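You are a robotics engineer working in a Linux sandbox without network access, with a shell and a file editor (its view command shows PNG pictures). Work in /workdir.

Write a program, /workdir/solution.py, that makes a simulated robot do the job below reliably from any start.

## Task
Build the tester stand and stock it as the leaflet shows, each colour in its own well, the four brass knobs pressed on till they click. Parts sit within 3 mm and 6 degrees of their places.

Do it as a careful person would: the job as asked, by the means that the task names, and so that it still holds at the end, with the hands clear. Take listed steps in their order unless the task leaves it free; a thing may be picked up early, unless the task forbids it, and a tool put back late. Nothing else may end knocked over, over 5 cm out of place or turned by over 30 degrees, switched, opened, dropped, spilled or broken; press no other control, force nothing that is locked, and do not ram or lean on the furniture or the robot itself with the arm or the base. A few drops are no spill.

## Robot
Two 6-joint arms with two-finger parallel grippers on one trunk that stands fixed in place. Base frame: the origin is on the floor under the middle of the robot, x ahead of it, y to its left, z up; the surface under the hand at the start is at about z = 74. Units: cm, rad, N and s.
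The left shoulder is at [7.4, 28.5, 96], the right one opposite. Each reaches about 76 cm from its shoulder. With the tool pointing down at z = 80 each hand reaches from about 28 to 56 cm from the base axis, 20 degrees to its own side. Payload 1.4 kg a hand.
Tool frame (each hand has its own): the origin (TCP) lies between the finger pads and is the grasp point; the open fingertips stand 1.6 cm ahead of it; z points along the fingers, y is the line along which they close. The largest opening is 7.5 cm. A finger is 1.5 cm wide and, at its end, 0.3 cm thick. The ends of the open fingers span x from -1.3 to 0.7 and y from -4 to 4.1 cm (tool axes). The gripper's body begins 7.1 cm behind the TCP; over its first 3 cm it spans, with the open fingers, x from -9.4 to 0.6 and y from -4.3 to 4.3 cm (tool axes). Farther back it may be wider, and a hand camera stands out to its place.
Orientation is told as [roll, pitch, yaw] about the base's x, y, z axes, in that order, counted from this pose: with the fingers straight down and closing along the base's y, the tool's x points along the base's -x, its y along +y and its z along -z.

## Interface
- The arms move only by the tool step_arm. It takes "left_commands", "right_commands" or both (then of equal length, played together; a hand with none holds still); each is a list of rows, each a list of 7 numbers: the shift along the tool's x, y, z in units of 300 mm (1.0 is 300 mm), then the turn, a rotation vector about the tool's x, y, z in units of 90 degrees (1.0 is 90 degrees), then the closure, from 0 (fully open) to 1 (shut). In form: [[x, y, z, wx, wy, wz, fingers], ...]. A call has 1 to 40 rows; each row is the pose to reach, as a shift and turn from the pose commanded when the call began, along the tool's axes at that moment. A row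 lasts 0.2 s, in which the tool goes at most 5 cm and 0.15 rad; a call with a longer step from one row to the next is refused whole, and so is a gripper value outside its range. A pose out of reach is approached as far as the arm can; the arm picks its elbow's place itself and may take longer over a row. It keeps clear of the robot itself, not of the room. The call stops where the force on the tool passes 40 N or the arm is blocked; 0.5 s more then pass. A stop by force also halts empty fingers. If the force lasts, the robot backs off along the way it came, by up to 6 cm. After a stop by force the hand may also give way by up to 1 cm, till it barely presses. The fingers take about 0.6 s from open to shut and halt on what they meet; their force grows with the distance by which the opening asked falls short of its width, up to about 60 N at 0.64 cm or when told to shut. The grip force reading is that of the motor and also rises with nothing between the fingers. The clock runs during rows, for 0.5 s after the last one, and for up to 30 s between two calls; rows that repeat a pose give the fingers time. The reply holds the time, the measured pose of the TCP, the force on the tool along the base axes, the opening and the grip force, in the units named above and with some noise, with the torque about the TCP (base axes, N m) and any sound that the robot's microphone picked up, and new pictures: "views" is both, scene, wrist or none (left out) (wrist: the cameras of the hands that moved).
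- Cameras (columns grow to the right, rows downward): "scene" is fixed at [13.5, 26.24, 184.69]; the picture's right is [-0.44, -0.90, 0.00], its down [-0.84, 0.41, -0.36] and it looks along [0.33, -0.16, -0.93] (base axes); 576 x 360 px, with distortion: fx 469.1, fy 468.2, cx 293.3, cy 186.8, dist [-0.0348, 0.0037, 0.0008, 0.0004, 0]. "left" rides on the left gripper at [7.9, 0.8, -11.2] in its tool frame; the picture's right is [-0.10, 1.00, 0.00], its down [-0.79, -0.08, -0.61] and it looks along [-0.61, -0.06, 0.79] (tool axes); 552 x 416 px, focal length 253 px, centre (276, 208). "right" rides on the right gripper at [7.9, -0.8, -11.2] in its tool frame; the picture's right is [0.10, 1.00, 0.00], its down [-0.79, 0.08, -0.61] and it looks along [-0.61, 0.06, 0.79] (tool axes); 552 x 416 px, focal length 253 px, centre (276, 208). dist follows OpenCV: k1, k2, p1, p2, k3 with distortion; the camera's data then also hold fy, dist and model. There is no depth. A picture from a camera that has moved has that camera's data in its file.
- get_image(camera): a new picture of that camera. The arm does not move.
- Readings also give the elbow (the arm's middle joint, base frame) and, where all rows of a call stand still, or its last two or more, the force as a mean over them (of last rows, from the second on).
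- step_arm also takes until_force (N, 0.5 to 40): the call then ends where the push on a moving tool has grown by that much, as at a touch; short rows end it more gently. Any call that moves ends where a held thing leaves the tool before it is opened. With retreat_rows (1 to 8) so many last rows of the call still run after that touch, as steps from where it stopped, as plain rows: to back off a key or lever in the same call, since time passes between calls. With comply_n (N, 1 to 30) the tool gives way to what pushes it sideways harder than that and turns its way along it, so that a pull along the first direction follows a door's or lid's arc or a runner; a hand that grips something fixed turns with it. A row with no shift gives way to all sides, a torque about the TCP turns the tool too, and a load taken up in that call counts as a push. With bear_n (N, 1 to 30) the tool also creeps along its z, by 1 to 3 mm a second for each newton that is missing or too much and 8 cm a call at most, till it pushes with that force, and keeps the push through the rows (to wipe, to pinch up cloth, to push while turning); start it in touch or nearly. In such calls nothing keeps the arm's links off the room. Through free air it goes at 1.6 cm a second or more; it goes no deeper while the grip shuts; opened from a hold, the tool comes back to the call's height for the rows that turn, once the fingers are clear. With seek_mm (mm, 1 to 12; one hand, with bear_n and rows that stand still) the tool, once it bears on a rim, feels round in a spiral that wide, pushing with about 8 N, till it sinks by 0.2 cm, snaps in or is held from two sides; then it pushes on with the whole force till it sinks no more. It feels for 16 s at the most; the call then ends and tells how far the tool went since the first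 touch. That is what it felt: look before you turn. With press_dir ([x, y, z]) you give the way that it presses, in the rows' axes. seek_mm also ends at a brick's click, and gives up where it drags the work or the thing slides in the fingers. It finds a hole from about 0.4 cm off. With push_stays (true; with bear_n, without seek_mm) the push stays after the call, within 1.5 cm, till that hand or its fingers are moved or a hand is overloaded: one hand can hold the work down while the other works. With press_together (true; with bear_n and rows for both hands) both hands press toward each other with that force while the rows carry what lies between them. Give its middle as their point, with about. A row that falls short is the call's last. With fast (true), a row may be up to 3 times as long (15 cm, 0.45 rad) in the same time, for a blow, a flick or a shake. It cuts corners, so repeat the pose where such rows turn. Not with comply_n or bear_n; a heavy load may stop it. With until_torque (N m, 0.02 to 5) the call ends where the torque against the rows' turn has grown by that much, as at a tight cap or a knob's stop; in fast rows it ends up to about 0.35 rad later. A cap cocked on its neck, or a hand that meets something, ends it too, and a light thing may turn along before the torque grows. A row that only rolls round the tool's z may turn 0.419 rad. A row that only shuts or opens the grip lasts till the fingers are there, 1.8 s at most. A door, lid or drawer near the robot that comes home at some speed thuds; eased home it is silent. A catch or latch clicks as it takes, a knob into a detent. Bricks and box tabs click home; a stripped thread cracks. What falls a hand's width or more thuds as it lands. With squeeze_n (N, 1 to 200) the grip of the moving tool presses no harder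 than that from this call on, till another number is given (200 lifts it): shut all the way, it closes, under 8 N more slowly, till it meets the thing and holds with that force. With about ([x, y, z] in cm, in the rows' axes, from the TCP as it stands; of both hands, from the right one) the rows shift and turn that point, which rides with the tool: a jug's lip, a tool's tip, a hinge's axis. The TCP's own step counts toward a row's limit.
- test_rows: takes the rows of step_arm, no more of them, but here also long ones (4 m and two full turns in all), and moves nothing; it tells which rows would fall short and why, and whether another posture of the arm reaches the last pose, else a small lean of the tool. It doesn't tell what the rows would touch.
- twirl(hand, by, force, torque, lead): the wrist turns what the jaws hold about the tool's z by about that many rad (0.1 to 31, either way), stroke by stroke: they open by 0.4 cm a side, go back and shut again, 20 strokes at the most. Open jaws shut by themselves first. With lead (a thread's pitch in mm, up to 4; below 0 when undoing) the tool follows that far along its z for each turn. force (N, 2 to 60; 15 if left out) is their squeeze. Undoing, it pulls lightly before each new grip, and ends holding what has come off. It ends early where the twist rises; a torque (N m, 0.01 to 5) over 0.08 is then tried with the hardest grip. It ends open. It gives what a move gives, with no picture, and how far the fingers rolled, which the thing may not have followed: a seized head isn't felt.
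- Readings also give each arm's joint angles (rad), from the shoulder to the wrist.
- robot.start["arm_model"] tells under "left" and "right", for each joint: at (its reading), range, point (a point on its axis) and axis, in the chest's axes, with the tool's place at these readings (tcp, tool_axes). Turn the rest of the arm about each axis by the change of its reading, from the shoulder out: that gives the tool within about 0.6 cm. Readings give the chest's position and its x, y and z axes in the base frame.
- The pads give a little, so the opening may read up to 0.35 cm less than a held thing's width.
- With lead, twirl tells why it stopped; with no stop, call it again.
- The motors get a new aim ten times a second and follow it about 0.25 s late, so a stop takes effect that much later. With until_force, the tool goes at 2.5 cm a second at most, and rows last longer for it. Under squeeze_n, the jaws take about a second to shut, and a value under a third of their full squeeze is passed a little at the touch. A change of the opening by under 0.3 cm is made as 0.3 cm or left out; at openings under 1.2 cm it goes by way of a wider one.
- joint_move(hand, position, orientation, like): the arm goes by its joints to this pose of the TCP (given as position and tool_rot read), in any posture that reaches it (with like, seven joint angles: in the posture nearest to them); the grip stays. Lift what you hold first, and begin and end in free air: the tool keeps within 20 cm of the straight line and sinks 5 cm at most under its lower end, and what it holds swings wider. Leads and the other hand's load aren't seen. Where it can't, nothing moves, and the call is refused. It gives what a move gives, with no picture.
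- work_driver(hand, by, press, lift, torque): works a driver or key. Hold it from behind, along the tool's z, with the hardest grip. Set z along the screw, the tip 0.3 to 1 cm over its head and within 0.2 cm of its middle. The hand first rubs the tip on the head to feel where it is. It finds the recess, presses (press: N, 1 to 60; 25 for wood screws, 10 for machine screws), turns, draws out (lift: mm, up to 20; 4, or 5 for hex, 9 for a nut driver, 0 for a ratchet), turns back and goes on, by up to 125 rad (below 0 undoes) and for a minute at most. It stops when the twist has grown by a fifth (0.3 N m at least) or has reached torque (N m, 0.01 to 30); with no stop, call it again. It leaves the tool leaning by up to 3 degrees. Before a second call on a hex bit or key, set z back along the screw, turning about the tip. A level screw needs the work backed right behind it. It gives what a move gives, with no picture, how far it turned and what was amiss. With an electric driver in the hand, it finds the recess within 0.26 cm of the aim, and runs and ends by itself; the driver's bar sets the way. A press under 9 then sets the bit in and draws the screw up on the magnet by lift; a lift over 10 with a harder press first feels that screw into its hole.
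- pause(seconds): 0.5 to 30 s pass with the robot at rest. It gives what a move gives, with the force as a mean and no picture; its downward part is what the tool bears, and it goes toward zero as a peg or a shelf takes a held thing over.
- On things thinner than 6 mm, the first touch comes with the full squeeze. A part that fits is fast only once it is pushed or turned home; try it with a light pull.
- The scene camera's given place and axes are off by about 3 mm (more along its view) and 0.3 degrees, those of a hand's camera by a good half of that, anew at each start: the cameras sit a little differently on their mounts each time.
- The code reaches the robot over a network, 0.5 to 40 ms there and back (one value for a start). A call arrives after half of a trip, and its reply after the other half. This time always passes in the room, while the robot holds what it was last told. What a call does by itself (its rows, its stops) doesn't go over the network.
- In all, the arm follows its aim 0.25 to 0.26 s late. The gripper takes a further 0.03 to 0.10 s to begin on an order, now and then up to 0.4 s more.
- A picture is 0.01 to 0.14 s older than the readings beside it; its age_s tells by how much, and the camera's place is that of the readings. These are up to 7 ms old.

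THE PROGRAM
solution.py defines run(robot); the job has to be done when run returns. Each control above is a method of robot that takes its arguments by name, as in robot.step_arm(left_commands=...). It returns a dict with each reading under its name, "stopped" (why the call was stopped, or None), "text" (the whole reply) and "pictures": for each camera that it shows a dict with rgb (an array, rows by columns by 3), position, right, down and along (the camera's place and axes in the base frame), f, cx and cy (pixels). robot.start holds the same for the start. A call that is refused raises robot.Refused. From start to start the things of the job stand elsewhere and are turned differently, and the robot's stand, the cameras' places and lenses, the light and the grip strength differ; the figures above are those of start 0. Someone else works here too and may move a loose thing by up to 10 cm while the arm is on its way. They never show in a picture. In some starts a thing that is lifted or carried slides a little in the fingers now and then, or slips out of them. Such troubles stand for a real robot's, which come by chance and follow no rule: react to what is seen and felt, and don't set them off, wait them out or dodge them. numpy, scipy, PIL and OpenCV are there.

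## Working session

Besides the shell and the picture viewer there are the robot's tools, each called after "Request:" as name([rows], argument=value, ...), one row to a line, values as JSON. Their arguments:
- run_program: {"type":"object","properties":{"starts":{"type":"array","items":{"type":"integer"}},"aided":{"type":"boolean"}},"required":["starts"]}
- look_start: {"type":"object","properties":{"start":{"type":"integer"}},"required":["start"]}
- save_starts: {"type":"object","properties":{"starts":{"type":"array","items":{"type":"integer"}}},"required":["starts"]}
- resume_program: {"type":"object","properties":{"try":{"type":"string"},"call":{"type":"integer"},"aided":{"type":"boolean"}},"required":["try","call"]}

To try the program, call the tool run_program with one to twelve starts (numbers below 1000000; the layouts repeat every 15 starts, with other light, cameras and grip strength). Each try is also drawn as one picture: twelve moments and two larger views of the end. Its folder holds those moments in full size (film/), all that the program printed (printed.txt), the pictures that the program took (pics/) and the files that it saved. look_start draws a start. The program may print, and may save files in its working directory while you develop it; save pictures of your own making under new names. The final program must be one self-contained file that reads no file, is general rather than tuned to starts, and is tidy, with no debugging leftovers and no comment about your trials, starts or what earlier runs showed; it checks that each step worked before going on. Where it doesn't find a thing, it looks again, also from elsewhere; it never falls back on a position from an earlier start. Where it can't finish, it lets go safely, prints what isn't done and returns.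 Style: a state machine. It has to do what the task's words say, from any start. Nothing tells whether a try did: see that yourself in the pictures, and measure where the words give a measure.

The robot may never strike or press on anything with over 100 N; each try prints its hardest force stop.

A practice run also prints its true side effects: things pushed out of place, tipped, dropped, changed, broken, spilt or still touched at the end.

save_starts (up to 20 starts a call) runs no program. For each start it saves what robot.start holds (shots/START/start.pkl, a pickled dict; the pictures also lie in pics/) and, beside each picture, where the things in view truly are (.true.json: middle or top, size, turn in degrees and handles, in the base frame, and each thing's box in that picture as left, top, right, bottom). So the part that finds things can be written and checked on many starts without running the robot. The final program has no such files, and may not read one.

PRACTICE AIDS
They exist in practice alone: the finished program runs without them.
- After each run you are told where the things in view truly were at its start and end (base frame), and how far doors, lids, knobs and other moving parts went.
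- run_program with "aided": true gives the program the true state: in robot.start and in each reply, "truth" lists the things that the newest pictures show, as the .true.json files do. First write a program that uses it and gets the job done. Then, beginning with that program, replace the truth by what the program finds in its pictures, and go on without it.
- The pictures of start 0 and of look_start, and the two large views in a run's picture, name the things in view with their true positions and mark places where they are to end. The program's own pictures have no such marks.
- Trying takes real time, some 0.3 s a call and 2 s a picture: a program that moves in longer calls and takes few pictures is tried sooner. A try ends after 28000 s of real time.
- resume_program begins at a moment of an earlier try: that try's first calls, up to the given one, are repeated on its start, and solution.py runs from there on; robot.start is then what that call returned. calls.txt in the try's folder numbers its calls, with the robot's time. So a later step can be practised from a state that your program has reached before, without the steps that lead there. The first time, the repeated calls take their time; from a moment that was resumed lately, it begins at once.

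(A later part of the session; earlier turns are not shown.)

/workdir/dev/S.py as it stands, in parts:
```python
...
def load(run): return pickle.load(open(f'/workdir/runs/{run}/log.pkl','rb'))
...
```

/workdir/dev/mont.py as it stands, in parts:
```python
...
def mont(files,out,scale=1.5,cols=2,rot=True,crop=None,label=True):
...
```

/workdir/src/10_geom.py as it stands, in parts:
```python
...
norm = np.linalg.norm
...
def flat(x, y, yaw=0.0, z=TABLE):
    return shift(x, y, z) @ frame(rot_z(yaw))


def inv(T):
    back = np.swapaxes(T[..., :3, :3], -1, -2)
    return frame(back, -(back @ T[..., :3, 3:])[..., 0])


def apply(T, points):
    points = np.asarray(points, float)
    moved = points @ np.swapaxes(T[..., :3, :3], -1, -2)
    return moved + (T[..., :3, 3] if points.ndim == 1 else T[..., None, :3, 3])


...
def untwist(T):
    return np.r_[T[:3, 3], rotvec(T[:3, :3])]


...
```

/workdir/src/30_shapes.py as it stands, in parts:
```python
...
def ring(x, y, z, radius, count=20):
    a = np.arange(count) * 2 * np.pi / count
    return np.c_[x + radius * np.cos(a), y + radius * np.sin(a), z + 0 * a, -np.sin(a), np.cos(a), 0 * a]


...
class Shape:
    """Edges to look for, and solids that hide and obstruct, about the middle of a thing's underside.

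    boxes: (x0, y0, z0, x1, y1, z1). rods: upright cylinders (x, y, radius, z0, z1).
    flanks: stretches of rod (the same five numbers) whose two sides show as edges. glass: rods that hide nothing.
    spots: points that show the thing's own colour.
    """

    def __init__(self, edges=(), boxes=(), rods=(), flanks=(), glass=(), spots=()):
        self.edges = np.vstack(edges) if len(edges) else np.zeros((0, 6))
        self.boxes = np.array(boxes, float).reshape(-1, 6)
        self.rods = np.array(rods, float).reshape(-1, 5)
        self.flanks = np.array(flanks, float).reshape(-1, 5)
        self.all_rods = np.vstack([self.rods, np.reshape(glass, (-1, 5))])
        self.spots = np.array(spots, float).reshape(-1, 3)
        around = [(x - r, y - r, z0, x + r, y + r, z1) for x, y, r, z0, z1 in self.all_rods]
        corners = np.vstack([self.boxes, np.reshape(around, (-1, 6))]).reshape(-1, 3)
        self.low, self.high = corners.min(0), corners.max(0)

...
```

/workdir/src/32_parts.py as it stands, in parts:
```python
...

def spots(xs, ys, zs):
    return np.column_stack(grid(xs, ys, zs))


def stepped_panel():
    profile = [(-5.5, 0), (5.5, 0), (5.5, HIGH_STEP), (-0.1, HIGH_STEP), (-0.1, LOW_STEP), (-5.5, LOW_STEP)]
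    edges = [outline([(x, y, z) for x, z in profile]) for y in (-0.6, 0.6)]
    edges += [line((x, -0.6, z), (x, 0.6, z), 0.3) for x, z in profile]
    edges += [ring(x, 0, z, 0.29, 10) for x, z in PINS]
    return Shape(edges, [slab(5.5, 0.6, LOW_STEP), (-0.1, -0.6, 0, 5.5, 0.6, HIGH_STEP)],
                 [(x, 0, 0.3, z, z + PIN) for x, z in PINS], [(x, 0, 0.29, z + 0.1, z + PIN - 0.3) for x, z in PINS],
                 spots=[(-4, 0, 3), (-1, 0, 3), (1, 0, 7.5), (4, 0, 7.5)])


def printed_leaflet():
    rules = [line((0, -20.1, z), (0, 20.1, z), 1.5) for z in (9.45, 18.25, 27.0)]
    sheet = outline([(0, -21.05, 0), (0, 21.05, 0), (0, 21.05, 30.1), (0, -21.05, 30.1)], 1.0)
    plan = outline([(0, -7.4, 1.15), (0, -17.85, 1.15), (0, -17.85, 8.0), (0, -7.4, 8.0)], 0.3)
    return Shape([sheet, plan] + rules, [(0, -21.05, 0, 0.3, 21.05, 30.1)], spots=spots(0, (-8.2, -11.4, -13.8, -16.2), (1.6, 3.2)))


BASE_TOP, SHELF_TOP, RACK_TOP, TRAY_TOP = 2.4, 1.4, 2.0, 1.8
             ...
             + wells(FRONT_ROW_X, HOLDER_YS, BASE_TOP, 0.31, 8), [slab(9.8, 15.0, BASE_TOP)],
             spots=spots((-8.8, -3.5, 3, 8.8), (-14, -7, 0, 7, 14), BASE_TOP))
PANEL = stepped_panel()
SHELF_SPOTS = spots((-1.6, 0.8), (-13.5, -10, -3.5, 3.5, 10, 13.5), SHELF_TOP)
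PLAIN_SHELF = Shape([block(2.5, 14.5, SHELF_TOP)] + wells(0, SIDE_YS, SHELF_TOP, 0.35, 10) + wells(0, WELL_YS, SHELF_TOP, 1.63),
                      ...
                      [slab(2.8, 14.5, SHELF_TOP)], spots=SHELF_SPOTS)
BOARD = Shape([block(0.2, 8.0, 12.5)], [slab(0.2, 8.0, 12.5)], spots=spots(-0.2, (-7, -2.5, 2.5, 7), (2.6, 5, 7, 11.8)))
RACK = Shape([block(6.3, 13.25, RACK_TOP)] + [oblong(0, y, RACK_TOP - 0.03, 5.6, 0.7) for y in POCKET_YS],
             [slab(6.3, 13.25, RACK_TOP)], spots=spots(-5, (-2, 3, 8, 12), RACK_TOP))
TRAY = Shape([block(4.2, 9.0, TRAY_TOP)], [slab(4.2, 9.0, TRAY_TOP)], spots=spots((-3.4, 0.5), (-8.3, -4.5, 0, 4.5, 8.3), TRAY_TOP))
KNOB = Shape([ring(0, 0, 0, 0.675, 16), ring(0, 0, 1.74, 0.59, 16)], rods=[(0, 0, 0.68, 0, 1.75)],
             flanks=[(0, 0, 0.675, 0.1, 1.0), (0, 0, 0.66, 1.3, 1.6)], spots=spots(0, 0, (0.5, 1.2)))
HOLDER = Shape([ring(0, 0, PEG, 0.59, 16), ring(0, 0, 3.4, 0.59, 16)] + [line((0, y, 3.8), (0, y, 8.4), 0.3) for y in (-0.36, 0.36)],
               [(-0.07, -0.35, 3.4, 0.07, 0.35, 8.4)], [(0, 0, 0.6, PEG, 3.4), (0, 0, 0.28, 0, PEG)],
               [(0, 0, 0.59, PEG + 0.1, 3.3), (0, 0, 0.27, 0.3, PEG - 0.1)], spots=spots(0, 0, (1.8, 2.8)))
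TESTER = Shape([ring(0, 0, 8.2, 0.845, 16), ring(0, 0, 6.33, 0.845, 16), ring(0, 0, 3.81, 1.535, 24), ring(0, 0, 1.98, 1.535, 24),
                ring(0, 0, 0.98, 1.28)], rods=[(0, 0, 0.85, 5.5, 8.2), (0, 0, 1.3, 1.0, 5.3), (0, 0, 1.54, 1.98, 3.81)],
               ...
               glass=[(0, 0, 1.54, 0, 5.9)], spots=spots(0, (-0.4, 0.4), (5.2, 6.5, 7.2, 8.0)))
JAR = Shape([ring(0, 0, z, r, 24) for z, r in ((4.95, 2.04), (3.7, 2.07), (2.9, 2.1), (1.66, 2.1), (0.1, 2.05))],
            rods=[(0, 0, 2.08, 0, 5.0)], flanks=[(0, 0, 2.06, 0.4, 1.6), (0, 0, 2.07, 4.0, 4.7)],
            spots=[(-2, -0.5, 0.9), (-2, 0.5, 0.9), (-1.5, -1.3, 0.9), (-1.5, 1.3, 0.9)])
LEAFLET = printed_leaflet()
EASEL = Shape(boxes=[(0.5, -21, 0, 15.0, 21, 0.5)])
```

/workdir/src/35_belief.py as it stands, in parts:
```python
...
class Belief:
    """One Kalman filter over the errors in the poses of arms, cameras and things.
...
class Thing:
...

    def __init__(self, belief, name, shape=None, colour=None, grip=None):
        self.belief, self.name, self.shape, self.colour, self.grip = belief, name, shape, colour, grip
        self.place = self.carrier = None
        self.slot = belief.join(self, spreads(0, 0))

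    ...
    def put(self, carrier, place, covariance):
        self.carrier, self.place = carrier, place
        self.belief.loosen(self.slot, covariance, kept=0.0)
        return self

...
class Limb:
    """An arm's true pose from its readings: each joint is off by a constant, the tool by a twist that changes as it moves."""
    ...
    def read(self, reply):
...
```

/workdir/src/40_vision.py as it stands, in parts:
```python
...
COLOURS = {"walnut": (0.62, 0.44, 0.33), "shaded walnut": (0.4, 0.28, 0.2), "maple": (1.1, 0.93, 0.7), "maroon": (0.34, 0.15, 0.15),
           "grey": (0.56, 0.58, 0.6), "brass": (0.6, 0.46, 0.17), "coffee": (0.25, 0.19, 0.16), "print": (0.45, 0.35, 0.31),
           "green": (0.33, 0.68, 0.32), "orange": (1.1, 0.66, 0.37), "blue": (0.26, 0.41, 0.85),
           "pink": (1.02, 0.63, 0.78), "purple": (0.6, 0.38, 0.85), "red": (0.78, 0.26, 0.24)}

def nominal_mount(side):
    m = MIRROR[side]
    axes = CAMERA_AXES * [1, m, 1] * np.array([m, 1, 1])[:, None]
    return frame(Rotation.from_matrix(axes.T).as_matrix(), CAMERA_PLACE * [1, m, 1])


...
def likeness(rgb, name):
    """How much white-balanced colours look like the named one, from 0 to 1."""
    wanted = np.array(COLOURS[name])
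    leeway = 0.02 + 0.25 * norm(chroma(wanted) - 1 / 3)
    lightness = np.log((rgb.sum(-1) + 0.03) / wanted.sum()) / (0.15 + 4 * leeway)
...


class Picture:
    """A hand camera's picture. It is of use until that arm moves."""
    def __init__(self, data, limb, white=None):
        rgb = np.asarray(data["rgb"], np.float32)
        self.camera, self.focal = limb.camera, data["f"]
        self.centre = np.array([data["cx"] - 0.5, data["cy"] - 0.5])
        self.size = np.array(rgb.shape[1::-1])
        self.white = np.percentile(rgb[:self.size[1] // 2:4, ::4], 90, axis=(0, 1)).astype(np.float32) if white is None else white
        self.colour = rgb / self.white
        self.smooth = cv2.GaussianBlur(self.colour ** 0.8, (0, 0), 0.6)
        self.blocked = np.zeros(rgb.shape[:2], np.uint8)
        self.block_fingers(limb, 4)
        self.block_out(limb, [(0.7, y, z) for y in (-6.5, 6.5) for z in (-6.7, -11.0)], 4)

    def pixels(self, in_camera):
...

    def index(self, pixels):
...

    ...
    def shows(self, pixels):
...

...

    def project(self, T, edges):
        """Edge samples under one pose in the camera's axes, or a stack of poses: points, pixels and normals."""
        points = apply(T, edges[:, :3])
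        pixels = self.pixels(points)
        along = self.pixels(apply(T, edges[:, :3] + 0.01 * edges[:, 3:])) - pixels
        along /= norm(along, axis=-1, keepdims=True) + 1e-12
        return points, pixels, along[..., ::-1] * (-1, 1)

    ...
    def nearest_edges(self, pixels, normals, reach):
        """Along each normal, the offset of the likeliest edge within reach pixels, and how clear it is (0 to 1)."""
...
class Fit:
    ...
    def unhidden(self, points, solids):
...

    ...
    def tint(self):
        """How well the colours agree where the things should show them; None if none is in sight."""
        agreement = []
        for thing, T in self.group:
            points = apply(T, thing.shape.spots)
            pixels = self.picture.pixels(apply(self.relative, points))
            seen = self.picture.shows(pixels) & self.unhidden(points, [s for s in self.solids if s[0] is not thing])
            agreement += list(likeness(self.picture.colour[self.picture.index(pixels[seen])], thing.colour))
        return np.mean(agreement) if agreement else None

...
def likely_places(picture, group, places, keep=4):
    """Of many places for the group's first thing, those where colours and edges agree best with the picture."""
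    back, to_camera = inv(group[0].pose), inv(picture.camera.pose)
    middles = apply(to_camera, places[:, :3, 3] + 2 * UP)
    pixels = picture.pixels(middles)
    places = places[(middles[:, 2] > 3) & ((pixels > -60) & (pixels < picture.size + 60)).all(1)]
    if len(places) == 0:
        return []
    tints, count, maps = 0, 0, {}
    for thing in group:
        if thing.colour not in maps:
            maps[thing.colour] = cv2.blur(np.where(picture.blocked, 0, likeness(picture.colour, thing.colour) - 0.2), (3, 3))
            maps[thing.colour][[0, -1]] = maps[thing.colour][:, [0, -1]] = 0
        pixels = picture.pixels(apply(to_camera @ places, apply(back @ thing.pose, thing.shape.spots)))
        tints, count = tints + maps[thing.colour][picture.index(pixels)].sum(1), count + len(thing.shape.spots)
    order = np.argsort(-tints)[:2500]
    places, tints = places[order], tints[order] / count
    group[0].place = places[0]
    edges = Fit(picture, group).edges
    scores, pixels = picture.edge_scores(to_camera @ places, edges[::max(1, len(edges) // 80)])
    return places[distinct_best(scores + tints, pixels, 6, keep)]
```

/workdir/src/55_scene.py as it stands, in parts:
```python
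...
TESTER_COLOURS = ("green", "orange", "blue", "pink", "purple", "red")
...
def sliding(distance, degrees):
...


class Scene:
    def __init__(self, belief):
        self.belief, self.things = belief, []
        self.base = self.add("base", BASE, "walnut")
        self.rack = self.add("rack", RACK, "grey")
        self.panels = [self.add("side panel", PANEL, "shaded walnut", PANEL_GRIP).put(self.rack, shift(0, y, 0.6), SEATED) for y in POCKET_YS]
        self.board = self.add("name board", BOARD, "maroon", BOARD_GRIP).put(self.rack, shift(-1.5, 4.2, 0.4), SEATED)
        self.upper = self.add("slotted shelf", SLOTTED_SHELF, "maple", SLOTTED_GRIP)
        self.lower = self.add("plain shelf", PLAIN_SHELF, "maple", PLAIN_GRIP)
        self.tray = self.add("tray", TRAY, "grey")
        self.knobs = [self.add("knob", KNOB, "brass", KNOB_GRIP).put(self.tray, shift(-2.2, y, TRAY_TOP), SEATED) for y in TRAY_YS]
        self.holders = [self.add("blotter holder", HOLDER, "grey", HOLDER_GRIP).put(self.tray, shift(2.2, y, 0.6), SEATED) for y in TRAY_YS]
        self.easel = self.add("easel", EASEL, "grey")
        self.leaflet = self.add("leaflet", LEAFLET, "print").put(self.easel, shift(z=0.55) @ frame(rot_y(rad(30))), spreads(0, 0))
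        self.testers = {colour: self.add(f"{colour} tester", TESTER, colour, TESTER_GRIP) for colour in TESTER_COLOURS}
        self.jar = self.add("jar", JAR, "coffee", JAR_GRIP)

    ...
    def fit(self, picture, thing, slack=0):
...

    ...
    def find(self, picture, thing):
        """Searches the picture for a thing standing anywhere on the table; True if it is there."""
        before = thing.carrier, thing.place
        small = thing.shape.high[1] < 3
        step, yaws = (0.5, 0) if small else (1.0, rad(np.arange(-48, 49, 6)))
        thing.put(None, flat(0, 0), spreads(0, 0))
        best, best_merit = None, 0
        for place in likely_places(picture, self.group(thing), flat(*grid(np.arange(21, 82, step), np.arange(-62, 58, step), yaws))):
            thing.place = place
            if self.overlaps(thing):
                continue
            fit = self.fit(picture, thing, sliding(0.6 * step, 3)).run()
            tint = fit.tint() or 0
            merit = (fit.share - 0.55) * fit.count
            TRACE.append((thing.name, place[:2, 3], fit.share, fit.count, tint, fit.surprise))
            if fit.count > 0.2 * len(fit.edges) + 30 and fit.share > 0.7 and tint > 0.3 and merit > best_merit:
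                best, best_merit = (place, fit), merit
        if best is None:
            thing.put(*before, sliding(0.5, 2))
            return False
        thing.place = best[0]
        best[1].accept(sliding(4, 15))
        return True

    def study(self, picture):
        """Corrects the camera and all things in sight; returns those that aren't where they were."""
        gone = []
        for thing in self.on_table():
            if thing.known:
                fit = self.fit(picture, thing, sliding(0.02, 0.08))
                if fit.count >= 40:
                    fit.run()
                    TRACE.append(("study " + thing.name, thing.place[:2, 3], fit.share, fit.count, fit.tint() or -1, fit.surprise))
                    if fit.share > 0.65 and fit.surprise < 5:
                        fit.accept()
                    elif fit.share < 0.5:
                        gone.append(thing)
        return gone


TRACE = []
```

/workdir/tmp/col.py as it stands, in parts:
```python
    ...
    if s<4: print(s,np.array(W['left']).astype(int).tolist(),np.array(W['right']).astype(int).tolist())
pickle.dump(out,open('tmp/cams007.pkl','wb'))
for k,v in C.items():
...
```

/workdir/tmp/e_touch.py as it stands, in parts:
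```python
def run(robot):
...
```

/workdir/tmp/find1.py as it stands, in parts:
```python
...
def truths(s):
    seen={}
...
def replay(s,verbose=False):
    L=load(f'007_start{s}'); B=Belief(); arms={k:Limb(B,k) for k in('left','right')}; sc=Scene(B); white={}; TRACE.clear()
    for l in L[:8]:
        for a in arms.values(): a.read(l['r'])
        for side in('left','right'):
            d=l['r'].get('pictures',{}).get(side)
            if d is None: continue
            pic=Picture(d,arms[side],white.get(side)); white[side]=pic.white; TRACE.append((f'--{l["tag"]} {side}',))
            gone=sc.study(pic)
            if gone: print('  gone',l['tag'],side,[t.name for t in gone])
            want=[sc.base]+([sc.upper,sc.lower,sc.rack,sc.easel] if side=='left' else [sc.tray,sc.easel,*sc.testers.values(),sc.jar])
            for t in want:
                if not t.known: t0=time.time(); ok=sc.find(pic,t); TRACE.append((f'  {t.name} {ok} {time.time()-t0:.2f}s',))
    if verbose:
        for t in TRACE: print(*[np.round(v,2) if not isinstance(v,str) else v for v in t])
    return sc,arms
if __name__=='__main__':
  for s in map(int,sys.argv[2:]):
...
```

View /workdir/tmp/m.png

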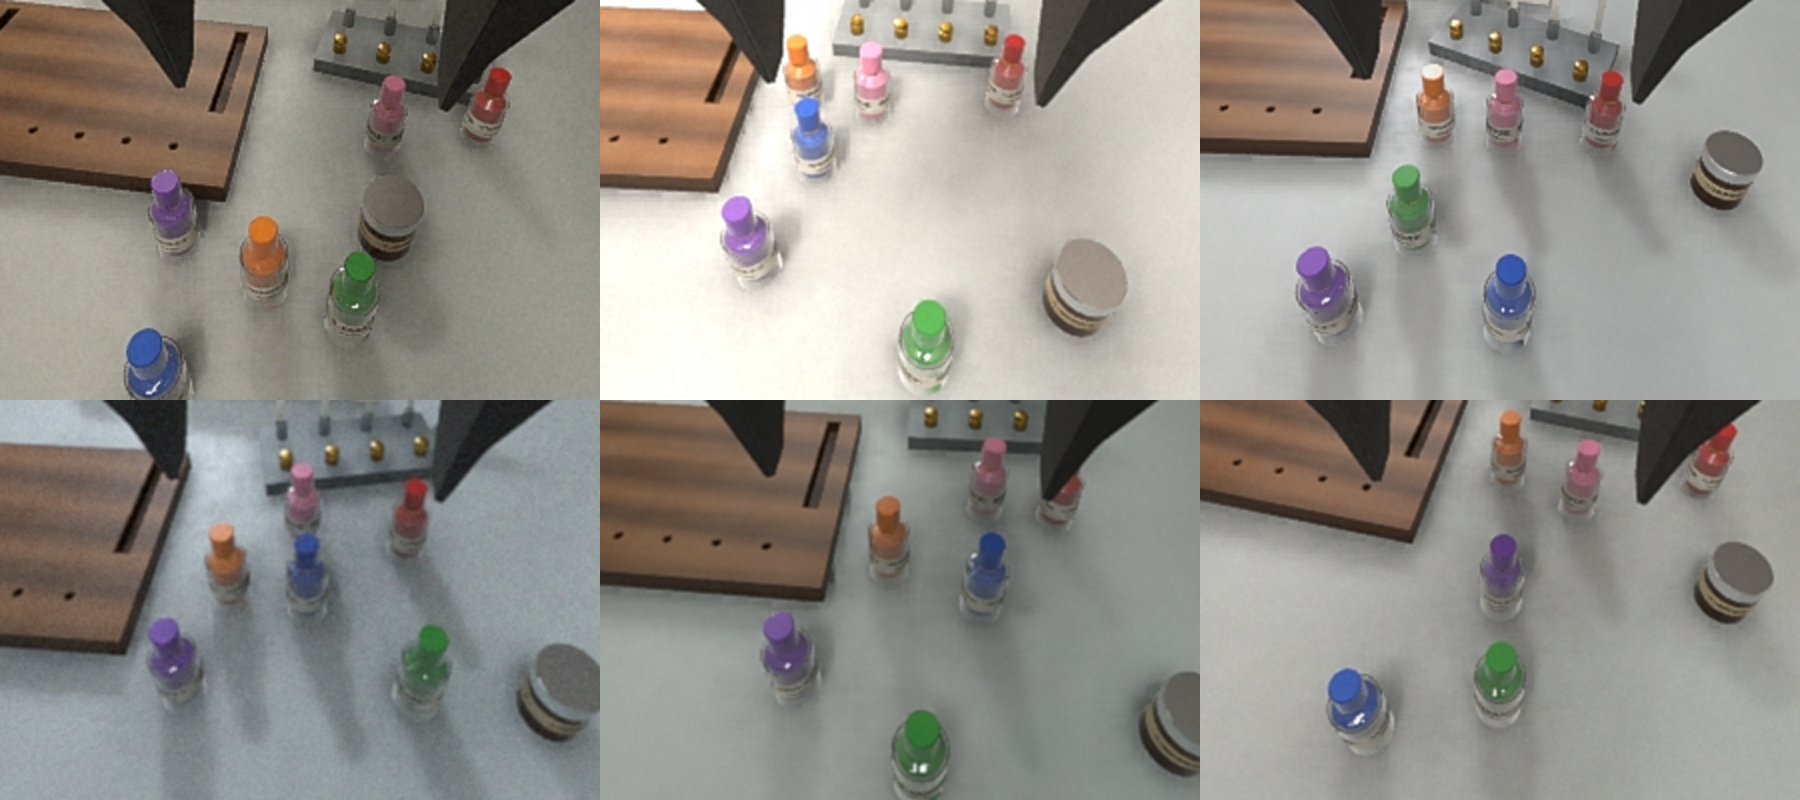

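```bash
cd /workdir && cat > tmp/v2.py <<'E'
exec(open('tmp/find1.py').read().split("if __name__")[0])
from collections import defaultdict
st=defaultdict(list); ims=[]
cams=pickle.load(open('tmp/cams007.pkl','rb'))
class FL:  # fixed limb
    pass
for s in range(12):
    L=load(f'007_start{s}'); T=truths(s); k=0
    for l in L[:8]:
        for side,d in l['r'].get('pictures',{}).items():
            C,cov,ok=cams[s][k]; k+=1
            if side!='right' or l['tag'] not in('near','far','base'): continue
            B=Belief(); a=Limb(B,'right'); a.read(l['r']); a.flex=untwist(inv(a.pose)@C@inv(nominal_mount('right'))); B.covariance*=0; sc=Scene(B)
            for c,t in sc.testers.items(): u=[u for u in T if u['name'].startswith(c)][0]; t.put(None,flat(*u['centre'][:2]),sliding(.2,0))
            pic=Picture(d,a)
            for c,t in sc.testers.items():
                f=sc.fit(pic,t)
                if f.count<100 or norm(f.guess[:3,3])>36: continue
                f.run(); P,px,n=pic.project(f.relative,f.edges); m=pic.shows(px); o,cl=pic.nearest_edges(px[m],n[m],1.5); E=f.edges[m]
                out=np.where(np.abs(E[:,5])>.5,np.sign(((px[m]-pic.pixels(apply(f.relative,E[:,:3]*[0,0,1])))*n[m]).sum(1)),np.sign(((pic.pixels(apply(f.relative,E[:,:3]+[0,0,.01]))-px[m])*n[m]).sum(1)))
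                for e,oo,cc,sg,p in zip(E,o,cl,out,P[m]):
                    key=('flank' if abs(e[5])>.5 else 'ring',round(norm(e[:2]),2),round(e[2]) if abs(e[5])>.5 else round(e[2],2)); st[key].append((abs(oo)<.8 and cc>.1,oo*sg*p[2]/pic.focal if cc>.1 else np.nan))
                st['err'].append(f.x[:2])
                if len(ims)<14 and norm(f.guess[:3,3])<29:
                    kk=5; im=cv2.resize(cv2.cvtColor(d['rgb'],cv2.COLOR_RGB2BGR),None,fx=kk,fy=kk,interpolation=cv2.INTER_CUBIC)
                    for q,oo,cc in zip(px[m],o,cl): cv2.circle(im,tuple(((q+.5)*kk-.5).round().astype(int)),1,(0,255,0) if abs(oo)<.8 and cc>.1 else (255,0,255),-1)
                    c0=(px[m].mean(0)*kk).astype(int); ims.append(im[max(c0[1]-190,0):c0[1]+190,max(c0[0]-110,0):c0[0]+110])
e=np.array(st.pop('err')); print(e.mean(0),e.std(0),len(e))
for k in sorted(st): v=np.array(st[k],float); print(k,len(v),v[:,0].mean().round(2),np.nanmedian(v[:,1]).round(3))
mont(ims,'tmp/m.png',1,7)
E
python3 tmp/v2.py
```

```text
[ 0.07 -0.05] [0.1  0.07] 23
('flank', np.float64(0.84), 7) 322 0.79 -0.011
('flank', np.float64(0.84), 8) 184 0.88 0.013
('flank', np.float64(1.28), 4) 184 0.69 -0.001
('flank', np.float64(1.28), 5) 138 0.88 0.018
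('flank', np.float64(1.53), 2) 36 0.83 0.008
('flank', np.float64(1.53), 3) 96 0.79 0.024
('flank', np.float64(1.53), 4) 12 0.75 0.021
('flank', np.float64(1.54), 2) 102 0.94 0.022
('flank', np.float64(1.54), 3) 272 0.78 0.045
('flank', np.float64(1.54), 4) 34 0.74 -0.005
('ring', np.float64(0.84), np.float64(6.33)) 223 0.63 0.005
('ring', np.float64(0.84), np.float64(8.2)) 368 0.93 0.0
('ring', np.float64(1.28), np.float64(0.98)) 194 0.64 -0.014
('ring', np.float64(1.53), np.float64(1.98)) 65 0.8 0.006
('ring', np.float64(1.53), np.float64(3.81)) 76 0.8 0.011
('ring', np.float64(1.54), np.float64(1.98)) 227 0.78 -0.001
('ring', np.float64(1.54), np.float64(3.81)) 298 0.79 0.006Traceback (most recent call last):
  File "/workdir/tmp/v2.py", line 30, in <module>
    mont(ims,'tmp/m.png',1,7)
    ~~~~^^^^^^^^^^^^^^^^^^^^^
  File "/workdir/dev/mont.py", line 11, in mont
    H=max(i.shape[0] for i in ims);W=max(i.shape[1] for i in ims)
ValueError: max() iterable argument is empty
```

View /workdir/tmp/m.png

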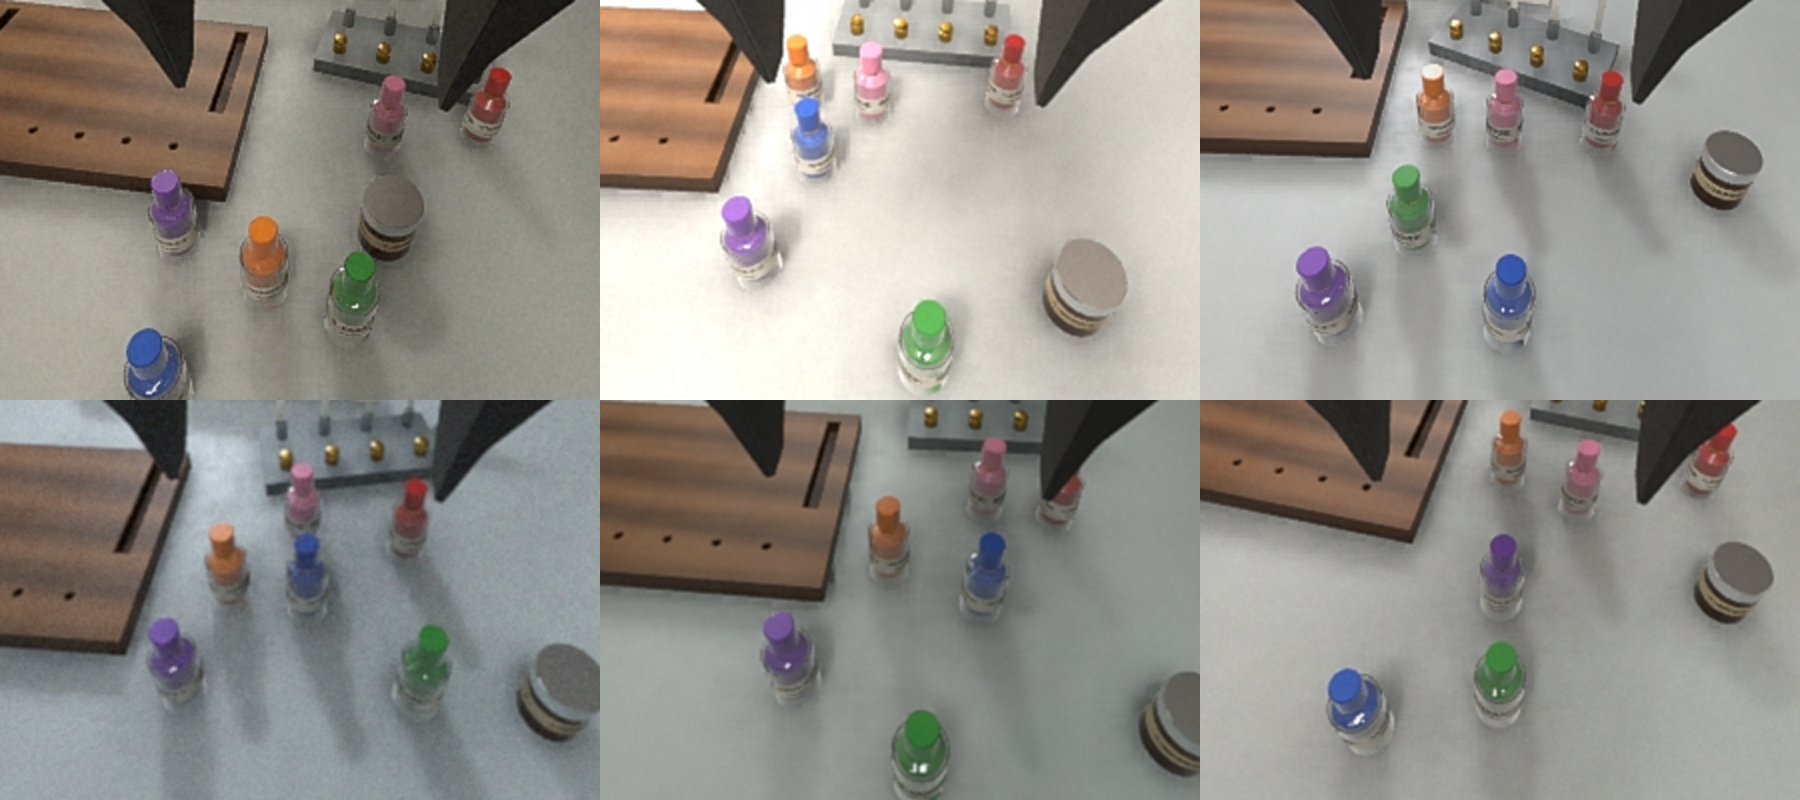

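```bash
cd /workdir && python3 - <<'E'
import re
p='/workdir/src/30_shapes.py'; s=open(p).read()
s=s.replace("    spots: points that show the thing's own colour.\n","    spots: for each colour, points that show it.\n")
s=s.replace("glass=(), spots=()):","glass=(), spots=None):").replace("self.spots = np.array(spots, float).reshape(-1, 3)","self.spots = spots or {}")
open(p,'w').write(s)
p='/workdir/src/32_parts.py'; s=open(p).read()
s=s.replace("def spots(xs, ys, zs):","def lattice(xs, ys, zs):")
s=s.replace("spots=[(-4, 0, 3), (-1, 0, 3), (1, 0, 7.5), (4, 0, 7.5)])",'spots={"shaded walnut": np.vstack([lattice((-4, -1), 0, 3), lattice((1, 4), 0, 7.5)])})')
s=s.replace("spots=spots(0, (-8.2, -11.4, -13.8, -16.2), (1.6, 3.2)))",'\n                 spots={"print": lattice(0, (-8.2, -11.4, -13.8, -16.2), (1.6, 3.2))})').replace("30.1)], \n","30.1)],\n")
s=s.replace("spots=spots((-8.8, -3.5, 3, 8.8), (-14, -7, 0, 7, 14), BASE_TOP))",'spots={"walnut": lattice((-8.8, -3.5, 3, 8.8), (-14, -7, 0, 7, 14), BASE_TOP)})')
s=s.replace("SHELF_SPOTS = spots((-1.6, 0.8), (-13.5, -10, -3.5, 3.5, 10, 13.5), SHELF_TOP)",'SHELF_SPOTS = {"maple": lattice((-1.6, 0.8), (-13.5, -10, -3.5, 3.5, 10, 13.5), SHELF_TOP)}')
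s=s.replace("spots=spots(-0.2, (-7, -2.5, 2.5, 7), (2.6, 5, 7, 11.8)))",'spots={"maroon": lattice(-0.2, (-7, -2.5, 2.5, 7), (2.6, 5, 7, 11.8))})')
s=s.replace("spots=spots(-5, (-2, 3, 8, 12), RACK_TOP))",'spots={"grey": lattice(-5, (-2, 3, 8, 12), RACK_TOP)})')
s=s.replace(" spots=spots((-3.4, 0.5), (-8.3, -4.5, 0, 4.5, 8.3), TRAY_TOP))",'\n             spots={"grey": lattice((-3.4, 0.5), (-8.3, -4.5, 0, 4.5, 8.3), TRAY_TOP)})')
s=s.replace("spots=spots(0, 0, (0.5, 1.2)))",'spots={"brass": lattice(0, 0, (0.5, 1.2))})').replace("spots=spots(0, 0, (1.8, 2.8)))",'spots={"grey": lattice(0, 0, (1.8, 2.8))})')
a=s.index("TESTER = Shape"); b=s.index("JAR = Shape"); s=s[:a]+s[b:]
s=s.replace("spots=[(-2, -0.5, 0.9), (-2, 0.5, 0.9), (-1.5, -1.3, 0.9), (-1.5, 1.3, 0.9)])",'spots={"lid": lattice((-1, 1), (-1, 1), 4.95), "coffee": lattice(-1.9, (-0.8, 0, 0.8), (0.9, 3.3)),\n                   "label": lattice(-1.95, (-0.8, 0, 0.8), 2.3)})')
s=s.replace('''def printed_leaflet():''','''def tester_bottle(colour):
    rings = ((8.2, 0.845, 16), (6.33, 0.845, 16), (3.81, 1.535, 24), (1.98, 1.535, 24), (0.98, 1.28, 20))
    return Shape([ring(0, 0, *r) for r in rings], rods=[(0, 0, 0.85, 5.5, 8.2), (0, 0, 1.3, 1.0, 5.3), (0, 0, 1.54, 1.98, 3.81)],
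                 flanks=[(0, 0, 0.845, 6.5, 8.0), (0, 0, 1.28, 4.0, 4.9), (0, 0, 1.535, 2.1, 3.7)],
                 glass=[(0, 0, 1.54, 0, 5.9)], spots={colour: lattice(0, (-0.4, 0.4), (3.9, 6.0, 7.0, 8.0))})


def printed_leaflet():''')
open(p,'w').write(s)
for p in('/workdir/src/50_plan.py','/workdir/src/55_scene.py'):
    s=open(p).read(); s=re.sub(r'\bspots\(','lattice(',s)
    if '55' in p:
        s=s.replace('TESTER, colour,','tester_bottle(colour),'); s=re.sub(r', "(walnut|grey|shaded walnut|maroon|maple|brass|print|coffee)"','',s)
    open(p,'w').write(s)
p='/workdir/src/35_belief.py'; s=open(p).read()
s=s.replace("shape=None, colour=None, grip=None","shape=None, grip=None").replace("self.shape, self.colour, self.grip = belief, name, shape, colour, grip","self.shape, self.grip = belief, name, shape, grip"); open(p,'w').write(s)
p='/workdir/src/40_vision.py'; s=open(p).read()
s=s.replace('''            points = apply(T, thing.shape.spots)
            pixels = self.picture.pixels(apply(self.relative, points))
            seen = self.picture.shows(pixels) & self.unhidden(points, [s for s in self.solids if s[0] is not thing])
            agreement += list(likeness(self.picture.colour[self.picture.index(pixels[seen])], thing.colour))
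''','''            for colour, points in thing.shape.spots.items():
                points = apply(T, points)
                pixels = self.picture.pixels(apply(self.relative, points))
                seen = self.picture.shows(pixels) & self.unhidden(points, [s for s in self.solids if s[0] is not thing])
                agreement += list(likeness(self.picture.colour[self.picture.index(pixels[seen])], colour))
''')
s=s.replace('''    tints, count, maps = 0, 0, {}
    for thing in group:
        if thing.colour not in maps:
            maps[thing.colour] = cv2.blur(np.where(picture.blocked, 0, likeness(picture.colour, thing.colour) - 0.2), (3, 3))
            maps[thing.colour][[0, -1]] = maps[thing.colour][:, [0, -1]] = 0
        pixels = picture.pixels(apply(to_camera @ places, apply(back @ thing.pose, thing.shape.spots)))
        tints, count = tints + maps[thing.colour][picture.index(pixels)].sum(1), count + len(thing.shape.spots)
    order = np.argsort(-tints)[:2500]
    places, tints = places[order], tints[order] / count
''','''    tints = np.hstack([picture.colour_scores(colour, apply(to_camera @ places, apply(back @ thing.pose, points)))
                       for thing in group for colour, points in thing.shape.spots.items()]).mean(1)
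    order = np.argsort(-tints)[:2500]
    places, tints = places[order], tints[order]
''')
s=s.replace('''    def project(self, T, edges):''','''    def colour_scores(self, colour, in_camera):
        if colour not in self.colour_maps:
            scores = np.where(self.blocked, 0, cv2.blur(likeness(self.colour, colour), (3, 3)) - 0.2)
            scores[[0, -1]] = scores[:, [0, -1]] = 0
            self.colour_maps[colour] = scores
        return self.colour_maps[colour][self.index(self.pixels(in_camera))]

    def project(self, T, edges):''')
s=s.replace("        self.colour = rgb / self.white\n","        self.colour, self.colour_maps = rgb / self.white, {}\n")
s=s.replace('''"print": (0.45, 0.35, 0.31),\n''','''"print": (0.45, 0.35, 0.31),\n           "lid": (0.65, 0.6, 0.59), "label": (0.6, 0.53, 0.38),\n''')
open(p,'w').write(s)
E
cat > tmp/v2.py <<'E'
exec(open('tmp/find1.py').read().split("if __name__")[0])
from collections import defaultdict
st=defaultdict(list); ims=[]; CM=defaultdict(list)
cams=pickle.load(open('tmp/cams007.pkl','rb'))
for s in range(12):
    L=load(f'007_start{s}'); T=truths(s); k=0; white=None
    for l in L[:8]:
        for side,d in l['r'].get('pictures',{}).items():
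            C,cov,ok=cams[s][k]; k+=1
            if side!='right' or l['tag'] not in('near','far','base'): continue
            B=Belief(); a=Limb(B,'right'); a.read(l['r']); a.flex=untwist(inv(a.pose)@C@inv(nominal_mount('right'))); B.covariance*=0; sc=Scene(B)
            for c,t in sc.testers.items(): u=[u for u in T if u['name'].startswith(c)][0]; t.put(None,flat(*u['centre'][:2]),sliding(.2,0))
            pic=Picture(d,a,white); white=pic.white
            for c,t in sc.testers.items():
                f=sc.fit(pic,t)
                if f.count<80: continue
                f.run(); px=pic.pixels(apply(f.relative,t.shape.spots[c])); m=pic.shows(px); col=pic.colour[pic.index(px[m])]
                if len(col): st[c].append(col.mean(0)); CM[c].append([f.share]+[likeness(col,n).mean() for n in TESTER_COLOURS+('walnut',)])
            if l['tag']=='near':
                TRACE.clear(); ok=sc.find(pic,sc.jar); print(s,ok,[(t[1].tolist(),round(t[2],2),t[3],round(t[4],2)) for t in TRACE[:2]],end=' ')
                if ok:
                    for n,p in JAR.spots.items(): print(n,np.median(pic.colour[pic.index(pic.pixels(apply(inv(a.camera.pose)@sc.jar.pose,p)))],0),end=' ')
                print()
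for c in st: v=np.array(st[c]); M=np.array(CM[c]); print(c,len(v),np.median(v,0),'share/own 5%',np.percentile(M[:,0],5).round(2),np.percentile(M[:,1+TESTER_COLOURS.index(c)],[5,50]),'max',M[:,1:].max(0))
E
python3 tmp/v2.py | sed 's/np.float64//g; s/np.float32//g'
```

```text
0 True [([44.5, -42.5], (0.93), 107, (0.71)), ([79.0, -16.0], (0.54), 106, (0.25))] lid [0.59 0.56 0.54] coffee [0.24 0.19 0.17] label [0.39 0.34 0.25] 
1 True [([39.0, -37.0], (0.88), 106, (0.7)), ([74.5, -18.0], (0.59), 106, (0.31))] lid [0.62 0.59 0.58] coffee [0.24 0.2  0.16] label [0.54 0.48 0.39] 
2 True [([34.5, -42.0], (0.77), 106, (0.56)), ([79.5, -22.0], (0.65), 109, (0.18))] lid [0.64 0.59 0.57] coffee [0.39 0.35 0.31] label [0.55 0.5  0.42] 
3 True [([36.0, -48.5], (0.81), 106, (0.59)), ([76.5, -28.0], (0.63), 108, (0.18))] lid [0.57 0.55 0.54] coffee [0.4  0.36 0.33] label [0.55 0.48 0.35] 
4 True [([42.5, -42.5], (0.97), 107, (0.55)), ([76.0, -23.0], (0.69), 109, (0.18))] lid [0.48 0.47 0.44] coffee [0.25 0.2  0.17] label [0.4  0.36 0.27] 
5 True [([44.0, -48.0], (0.97), 106, (0.62)), ([79.5, -23.5], (0.61), 109, (0.28))] lid [0.52 0.49 0.47] coffee [0.29 0.25 0.21] label [0.49 0.44 0.35] 
6 True [([33.5, -47.0], (0.86), 106, (0.49)), ([74.0, -33.5], (0.57), 108, (0.32))] lid [0.63 0.59 0.57] coffee [0.49 0.46 0.42] label [0.62 0.57 0.47] 
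7 True [([42.5, -44.0], (0.86), 106, (0.62)), ([80.0, -19.5], (0.55), 108, (0.19))] lid [0.5  0.48 0.46] coffee [0.24 0.21 0.19] label [0.5  0.45 0.37] 
8 True [([32.0, -47.5], (0.77), 105, (0.46)), ([74.5, -30.5], (0.53), 108, (0.27))] lid [0.61 0.59 0.57] coffee [0.55 0.53 0.48] label [0.66 0.61 0.53] 
9 True [([34.5, -43.0], (0.91), 107, (0.56)), ([81.5, -21.0], (0.58), 109, (0.31))] lid [0.55 0.52 0.49] coffee [0.32 0.29 0.27] label [0.46 0.42 0.33] 
10 False [([70.5, -35.0], (0.58), 108, (0.28)), ([73.5, -16.0], (0.59), 106, (0.19))] 
11 True [([39.5, -47.0], (0.84), 107, (0.6)), ([74.5, -16.0], (0.53), 106, (0.17))] lid [0.56 0.52 0.51] coffee [0.32 0.28 0.25] label [0.62 0.57 0.49] 
green 12 [0.36 0.65 0.36] share/own 5% 0.64 [0.45 0.67] max [0.79 0.   0.   0.   0.   0.   0.  ]
orange 33 [0.95 0.6  0.34] share/own 5% 0.75 [0.55 0.68] max [0.   0.93 0.   0.06 0.   0.39 0.41]
blue 18 [0.34 0.44 0.75] share/own 5% 0.72 [0.44 0.54] max [0.   0.   0.69 0.   0.16 0.   0.  ]
pink 33 [0.89 0.58 0.7 ] share/own 5% 0.73 [0.62 0.81] max [0.   0.09 0.   0.95 0.03 0.06 0.21]
purple 14 [0.59 0.43 0.75] share/own 5% 0.64 [0.52 0.62] max [0.   0.   0.08 0.02 0.72 0.   0.  ]
red 26 [0.72 0.31 0.3 ] share/own 5% 0.67 [0.56 0.63] max [0.   0.29 0.   0.11 0.   0.73 0.27]
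```

```bash
cd /workdir && python3 - <<'E'
p='/workdir/src/30_shapes.py'; s=open(p).read()
s=s.replace("    spots: for each colour, points that show it.\n","    spots: for each colour, points that show it. crisp: the least share of its edges that a picture of it shows.\n")
s=s.replace("spots=None):","spots=None, crisp=0.75):").replace("self.spots = spots or {}","self.spots, self.crisp = spots or {}, crisp")
open(p,'w').write(s)
p='/workdir/src/32_parts.py'; s=open(p).read()
s=s.replace("(3.9, 6.0, 7.0, 8.0))})","(3.9, 6.0, 7.0, 8.0))}, crisp=0.55)").replace("(-0.8, 0, 0.8), 2.3)})","(-0.8, 0, 0.8), 2.3)}, crisp=0.65)")
s=s.replace("(-2, 3, 8, 12), RACK_TOP)})","(-2, 3, 8, 12), RACK_TOP)}, crisp=0.7)").replace("4.5, 8.3), TRAY_TOP)})","4.5, 8.3), TRAY_TOP)}, crisp=0.68)").replace("(0.5, 21, 0.5)])","")
s=s.replace("EASEL = Shape(boxes=[(0.5, -21, 0, 15.0, 21, 0.5)])","EASEL = Shape(boxes=[(0.5, -21, 0, 15.0, 21, 0.5)], crisp=0.7)")
open(p,'w').write(s)
p='/workdir/src/55_scene.py'; s=open(p).read()
s=s.replace('''            merit = (fit.share - 0.55) * fit.count
''','''            merit = (fit.share + tint - thing.shape.crisp - 0.45) * fit.count
''').replace("fit.share > 0.7 and tint > 0.3 and","fit.share > thing.shape.crisp and tint > 0.35 and")
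s=s.replace("np.arange(21, 82, step)","np.arange(21, 68 if small else 80, step)")
s=s.replace("if fit.share > 0.65 and fit.surprise < 5:","if fit.share > thing.shape.crisp - 0.05 and fit.surprise < 5:").replace("elif fit.share < 0.5:","elif fit.share < thing.shape.crisp - 0.2 or (fit.tint() or 1) < 0.15:")
open(p,'w').write(s)
p='/workdir/tmp/find1.py'; s=open(p).read()
s+="    pickle.dump([t.pose if t.known else None for t in sc.things],open(f'tmp/lay{s}.pkl','wb'))\n"; open(p,'w').write(s)
E
(OMP_NUM_THREADS=1 python3 tmp/find1.py q 0 1 2 3 4 5 > tmp/a.txt & OMP_NUM_THREADS=1 python3 tmp/find1.py q 6 7 8 9 10 11 > tmp/b.txt; wait; cat tmp/a.txt tmp/b.txt | sed 's/ si.* gr/ gr/')
```

```text
0 ba+0.1-0.1 gr+0.5-0.3 or+0.2-0.1 bl+0.1-0.2 pi+0.3-0.2 pu+0.1-0.2 re+0.2-0.2 | jar [ 44.78 -42.49] leaf (array([66.68, -6.55]), 3) 10s
1 ba+0.4-1.0 gr+0.5-0.8 or+0.0-0.8 bl+0.1-0.7 pi+0.0-0.9 pu+0.2-0.8 re-0.2-1.0 | jar [ 38.95 -37.92] leaf (array([ 69.58, -23.1 ]), 4) 9s
2 ba+0.0+0.4 gr+0.0+0.4 or+0.0+0.5 bl+0.1+0.4 pi+0.1+0.5 pu+0.0+0.4 re+0.1+0.5 | jar [ 34.76 -41.59] leaf (array([ 70.56, -10.96]), -6) 10s
3 ba-0.2+0.3 gr+0.1+0.1 or+0.1+0.2 bl+0.2+0.2 pi+0.2+0.3 pu+0.0+0.1 re+0.2+0.2 | jar [ 35.95 -48.35] leaf (array([ 65.54, -16.47]), -3) 9s
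4 ba+1.1-0.8 gr+0.8-0.6 or+0.9-0.8 bl+0.8-0.7 pi+0.9-0.6 pu+0.9-0.7 re+0.8-0.8 | jar [ 43.39 -43.23] leaf (array([71.42, -9.91]), -6) 10s
5 ba+0.2+0.2 gr+0.3+0.1 or+0.3+0.1 bl+0.3+0.0 pi+0.3+0.1 pu+0.2+0.1 re+0.3+0.2 | jar [ 44.28 -47.86] leaf (array([ 68.26, -12.53]), -4) 9s
6 ba-0.7+0.7 gr+1.0-0.0 or-0.1+0.5 bl+0.1+0.4 pi+0.1+0.6 pu-0.2+0.3 re+0.4+0.5 | jar [ 34.03 -46.87] leaf (array([ 69.25, -15.38]), -6) 8s
7 ba+0.1-0.7 gr-0.5-0.4 or-0.3-0.6 bl-0.5-0.6 pi-0.5-0.7 pu-0.3-0.5 re-0.6-0.7 | jar [ 41.27 -44.64] leaf (array([ 67.92, -11.04]), -2) 8s
8 ba-0.1-0.1 gr-0.2+0.0 or-0.2-0.0 bl-0.2+0.0 pi-0.2-0.1 pu-0.1+0.0 re-0.2-0.2 | jar [ 31.98 -47.73] leaf (array([ 69.19, -14.21]), -5) 10s
9 ba+0.1+0.4 gr+0.3+0.4 or+0.2+0.4 bl+0.2+0.3 pi+0.3+0.4 pu+0.3+0.3 re+0.3+0.5 | jar [ 34.59 -42.42] leaf (array([ 69.17, -10.18]), 2) 10s
10 ba-0.3+0.0 gr-0.6+0.1 or-0.6+0.0 bl-0.7+0.0 pi-0.6+0.0 pu-0.5+0.1 re-0.7+0.1 | jar [ 53.54 -47.3 ] leaf (array([ 67.75, -19.09]), -7) 10s
11 ba-0.9-0.0 gr-0.4-0.2 or-0.7-0.1 bl-0.8-0.3 pi-0.7-0.1 pu-0.8-0.2 re-0.7-0.1 | jar [ 39.07 -47.23] leaf (array([ 68.68, -19.2 ]), 3) 9s
```

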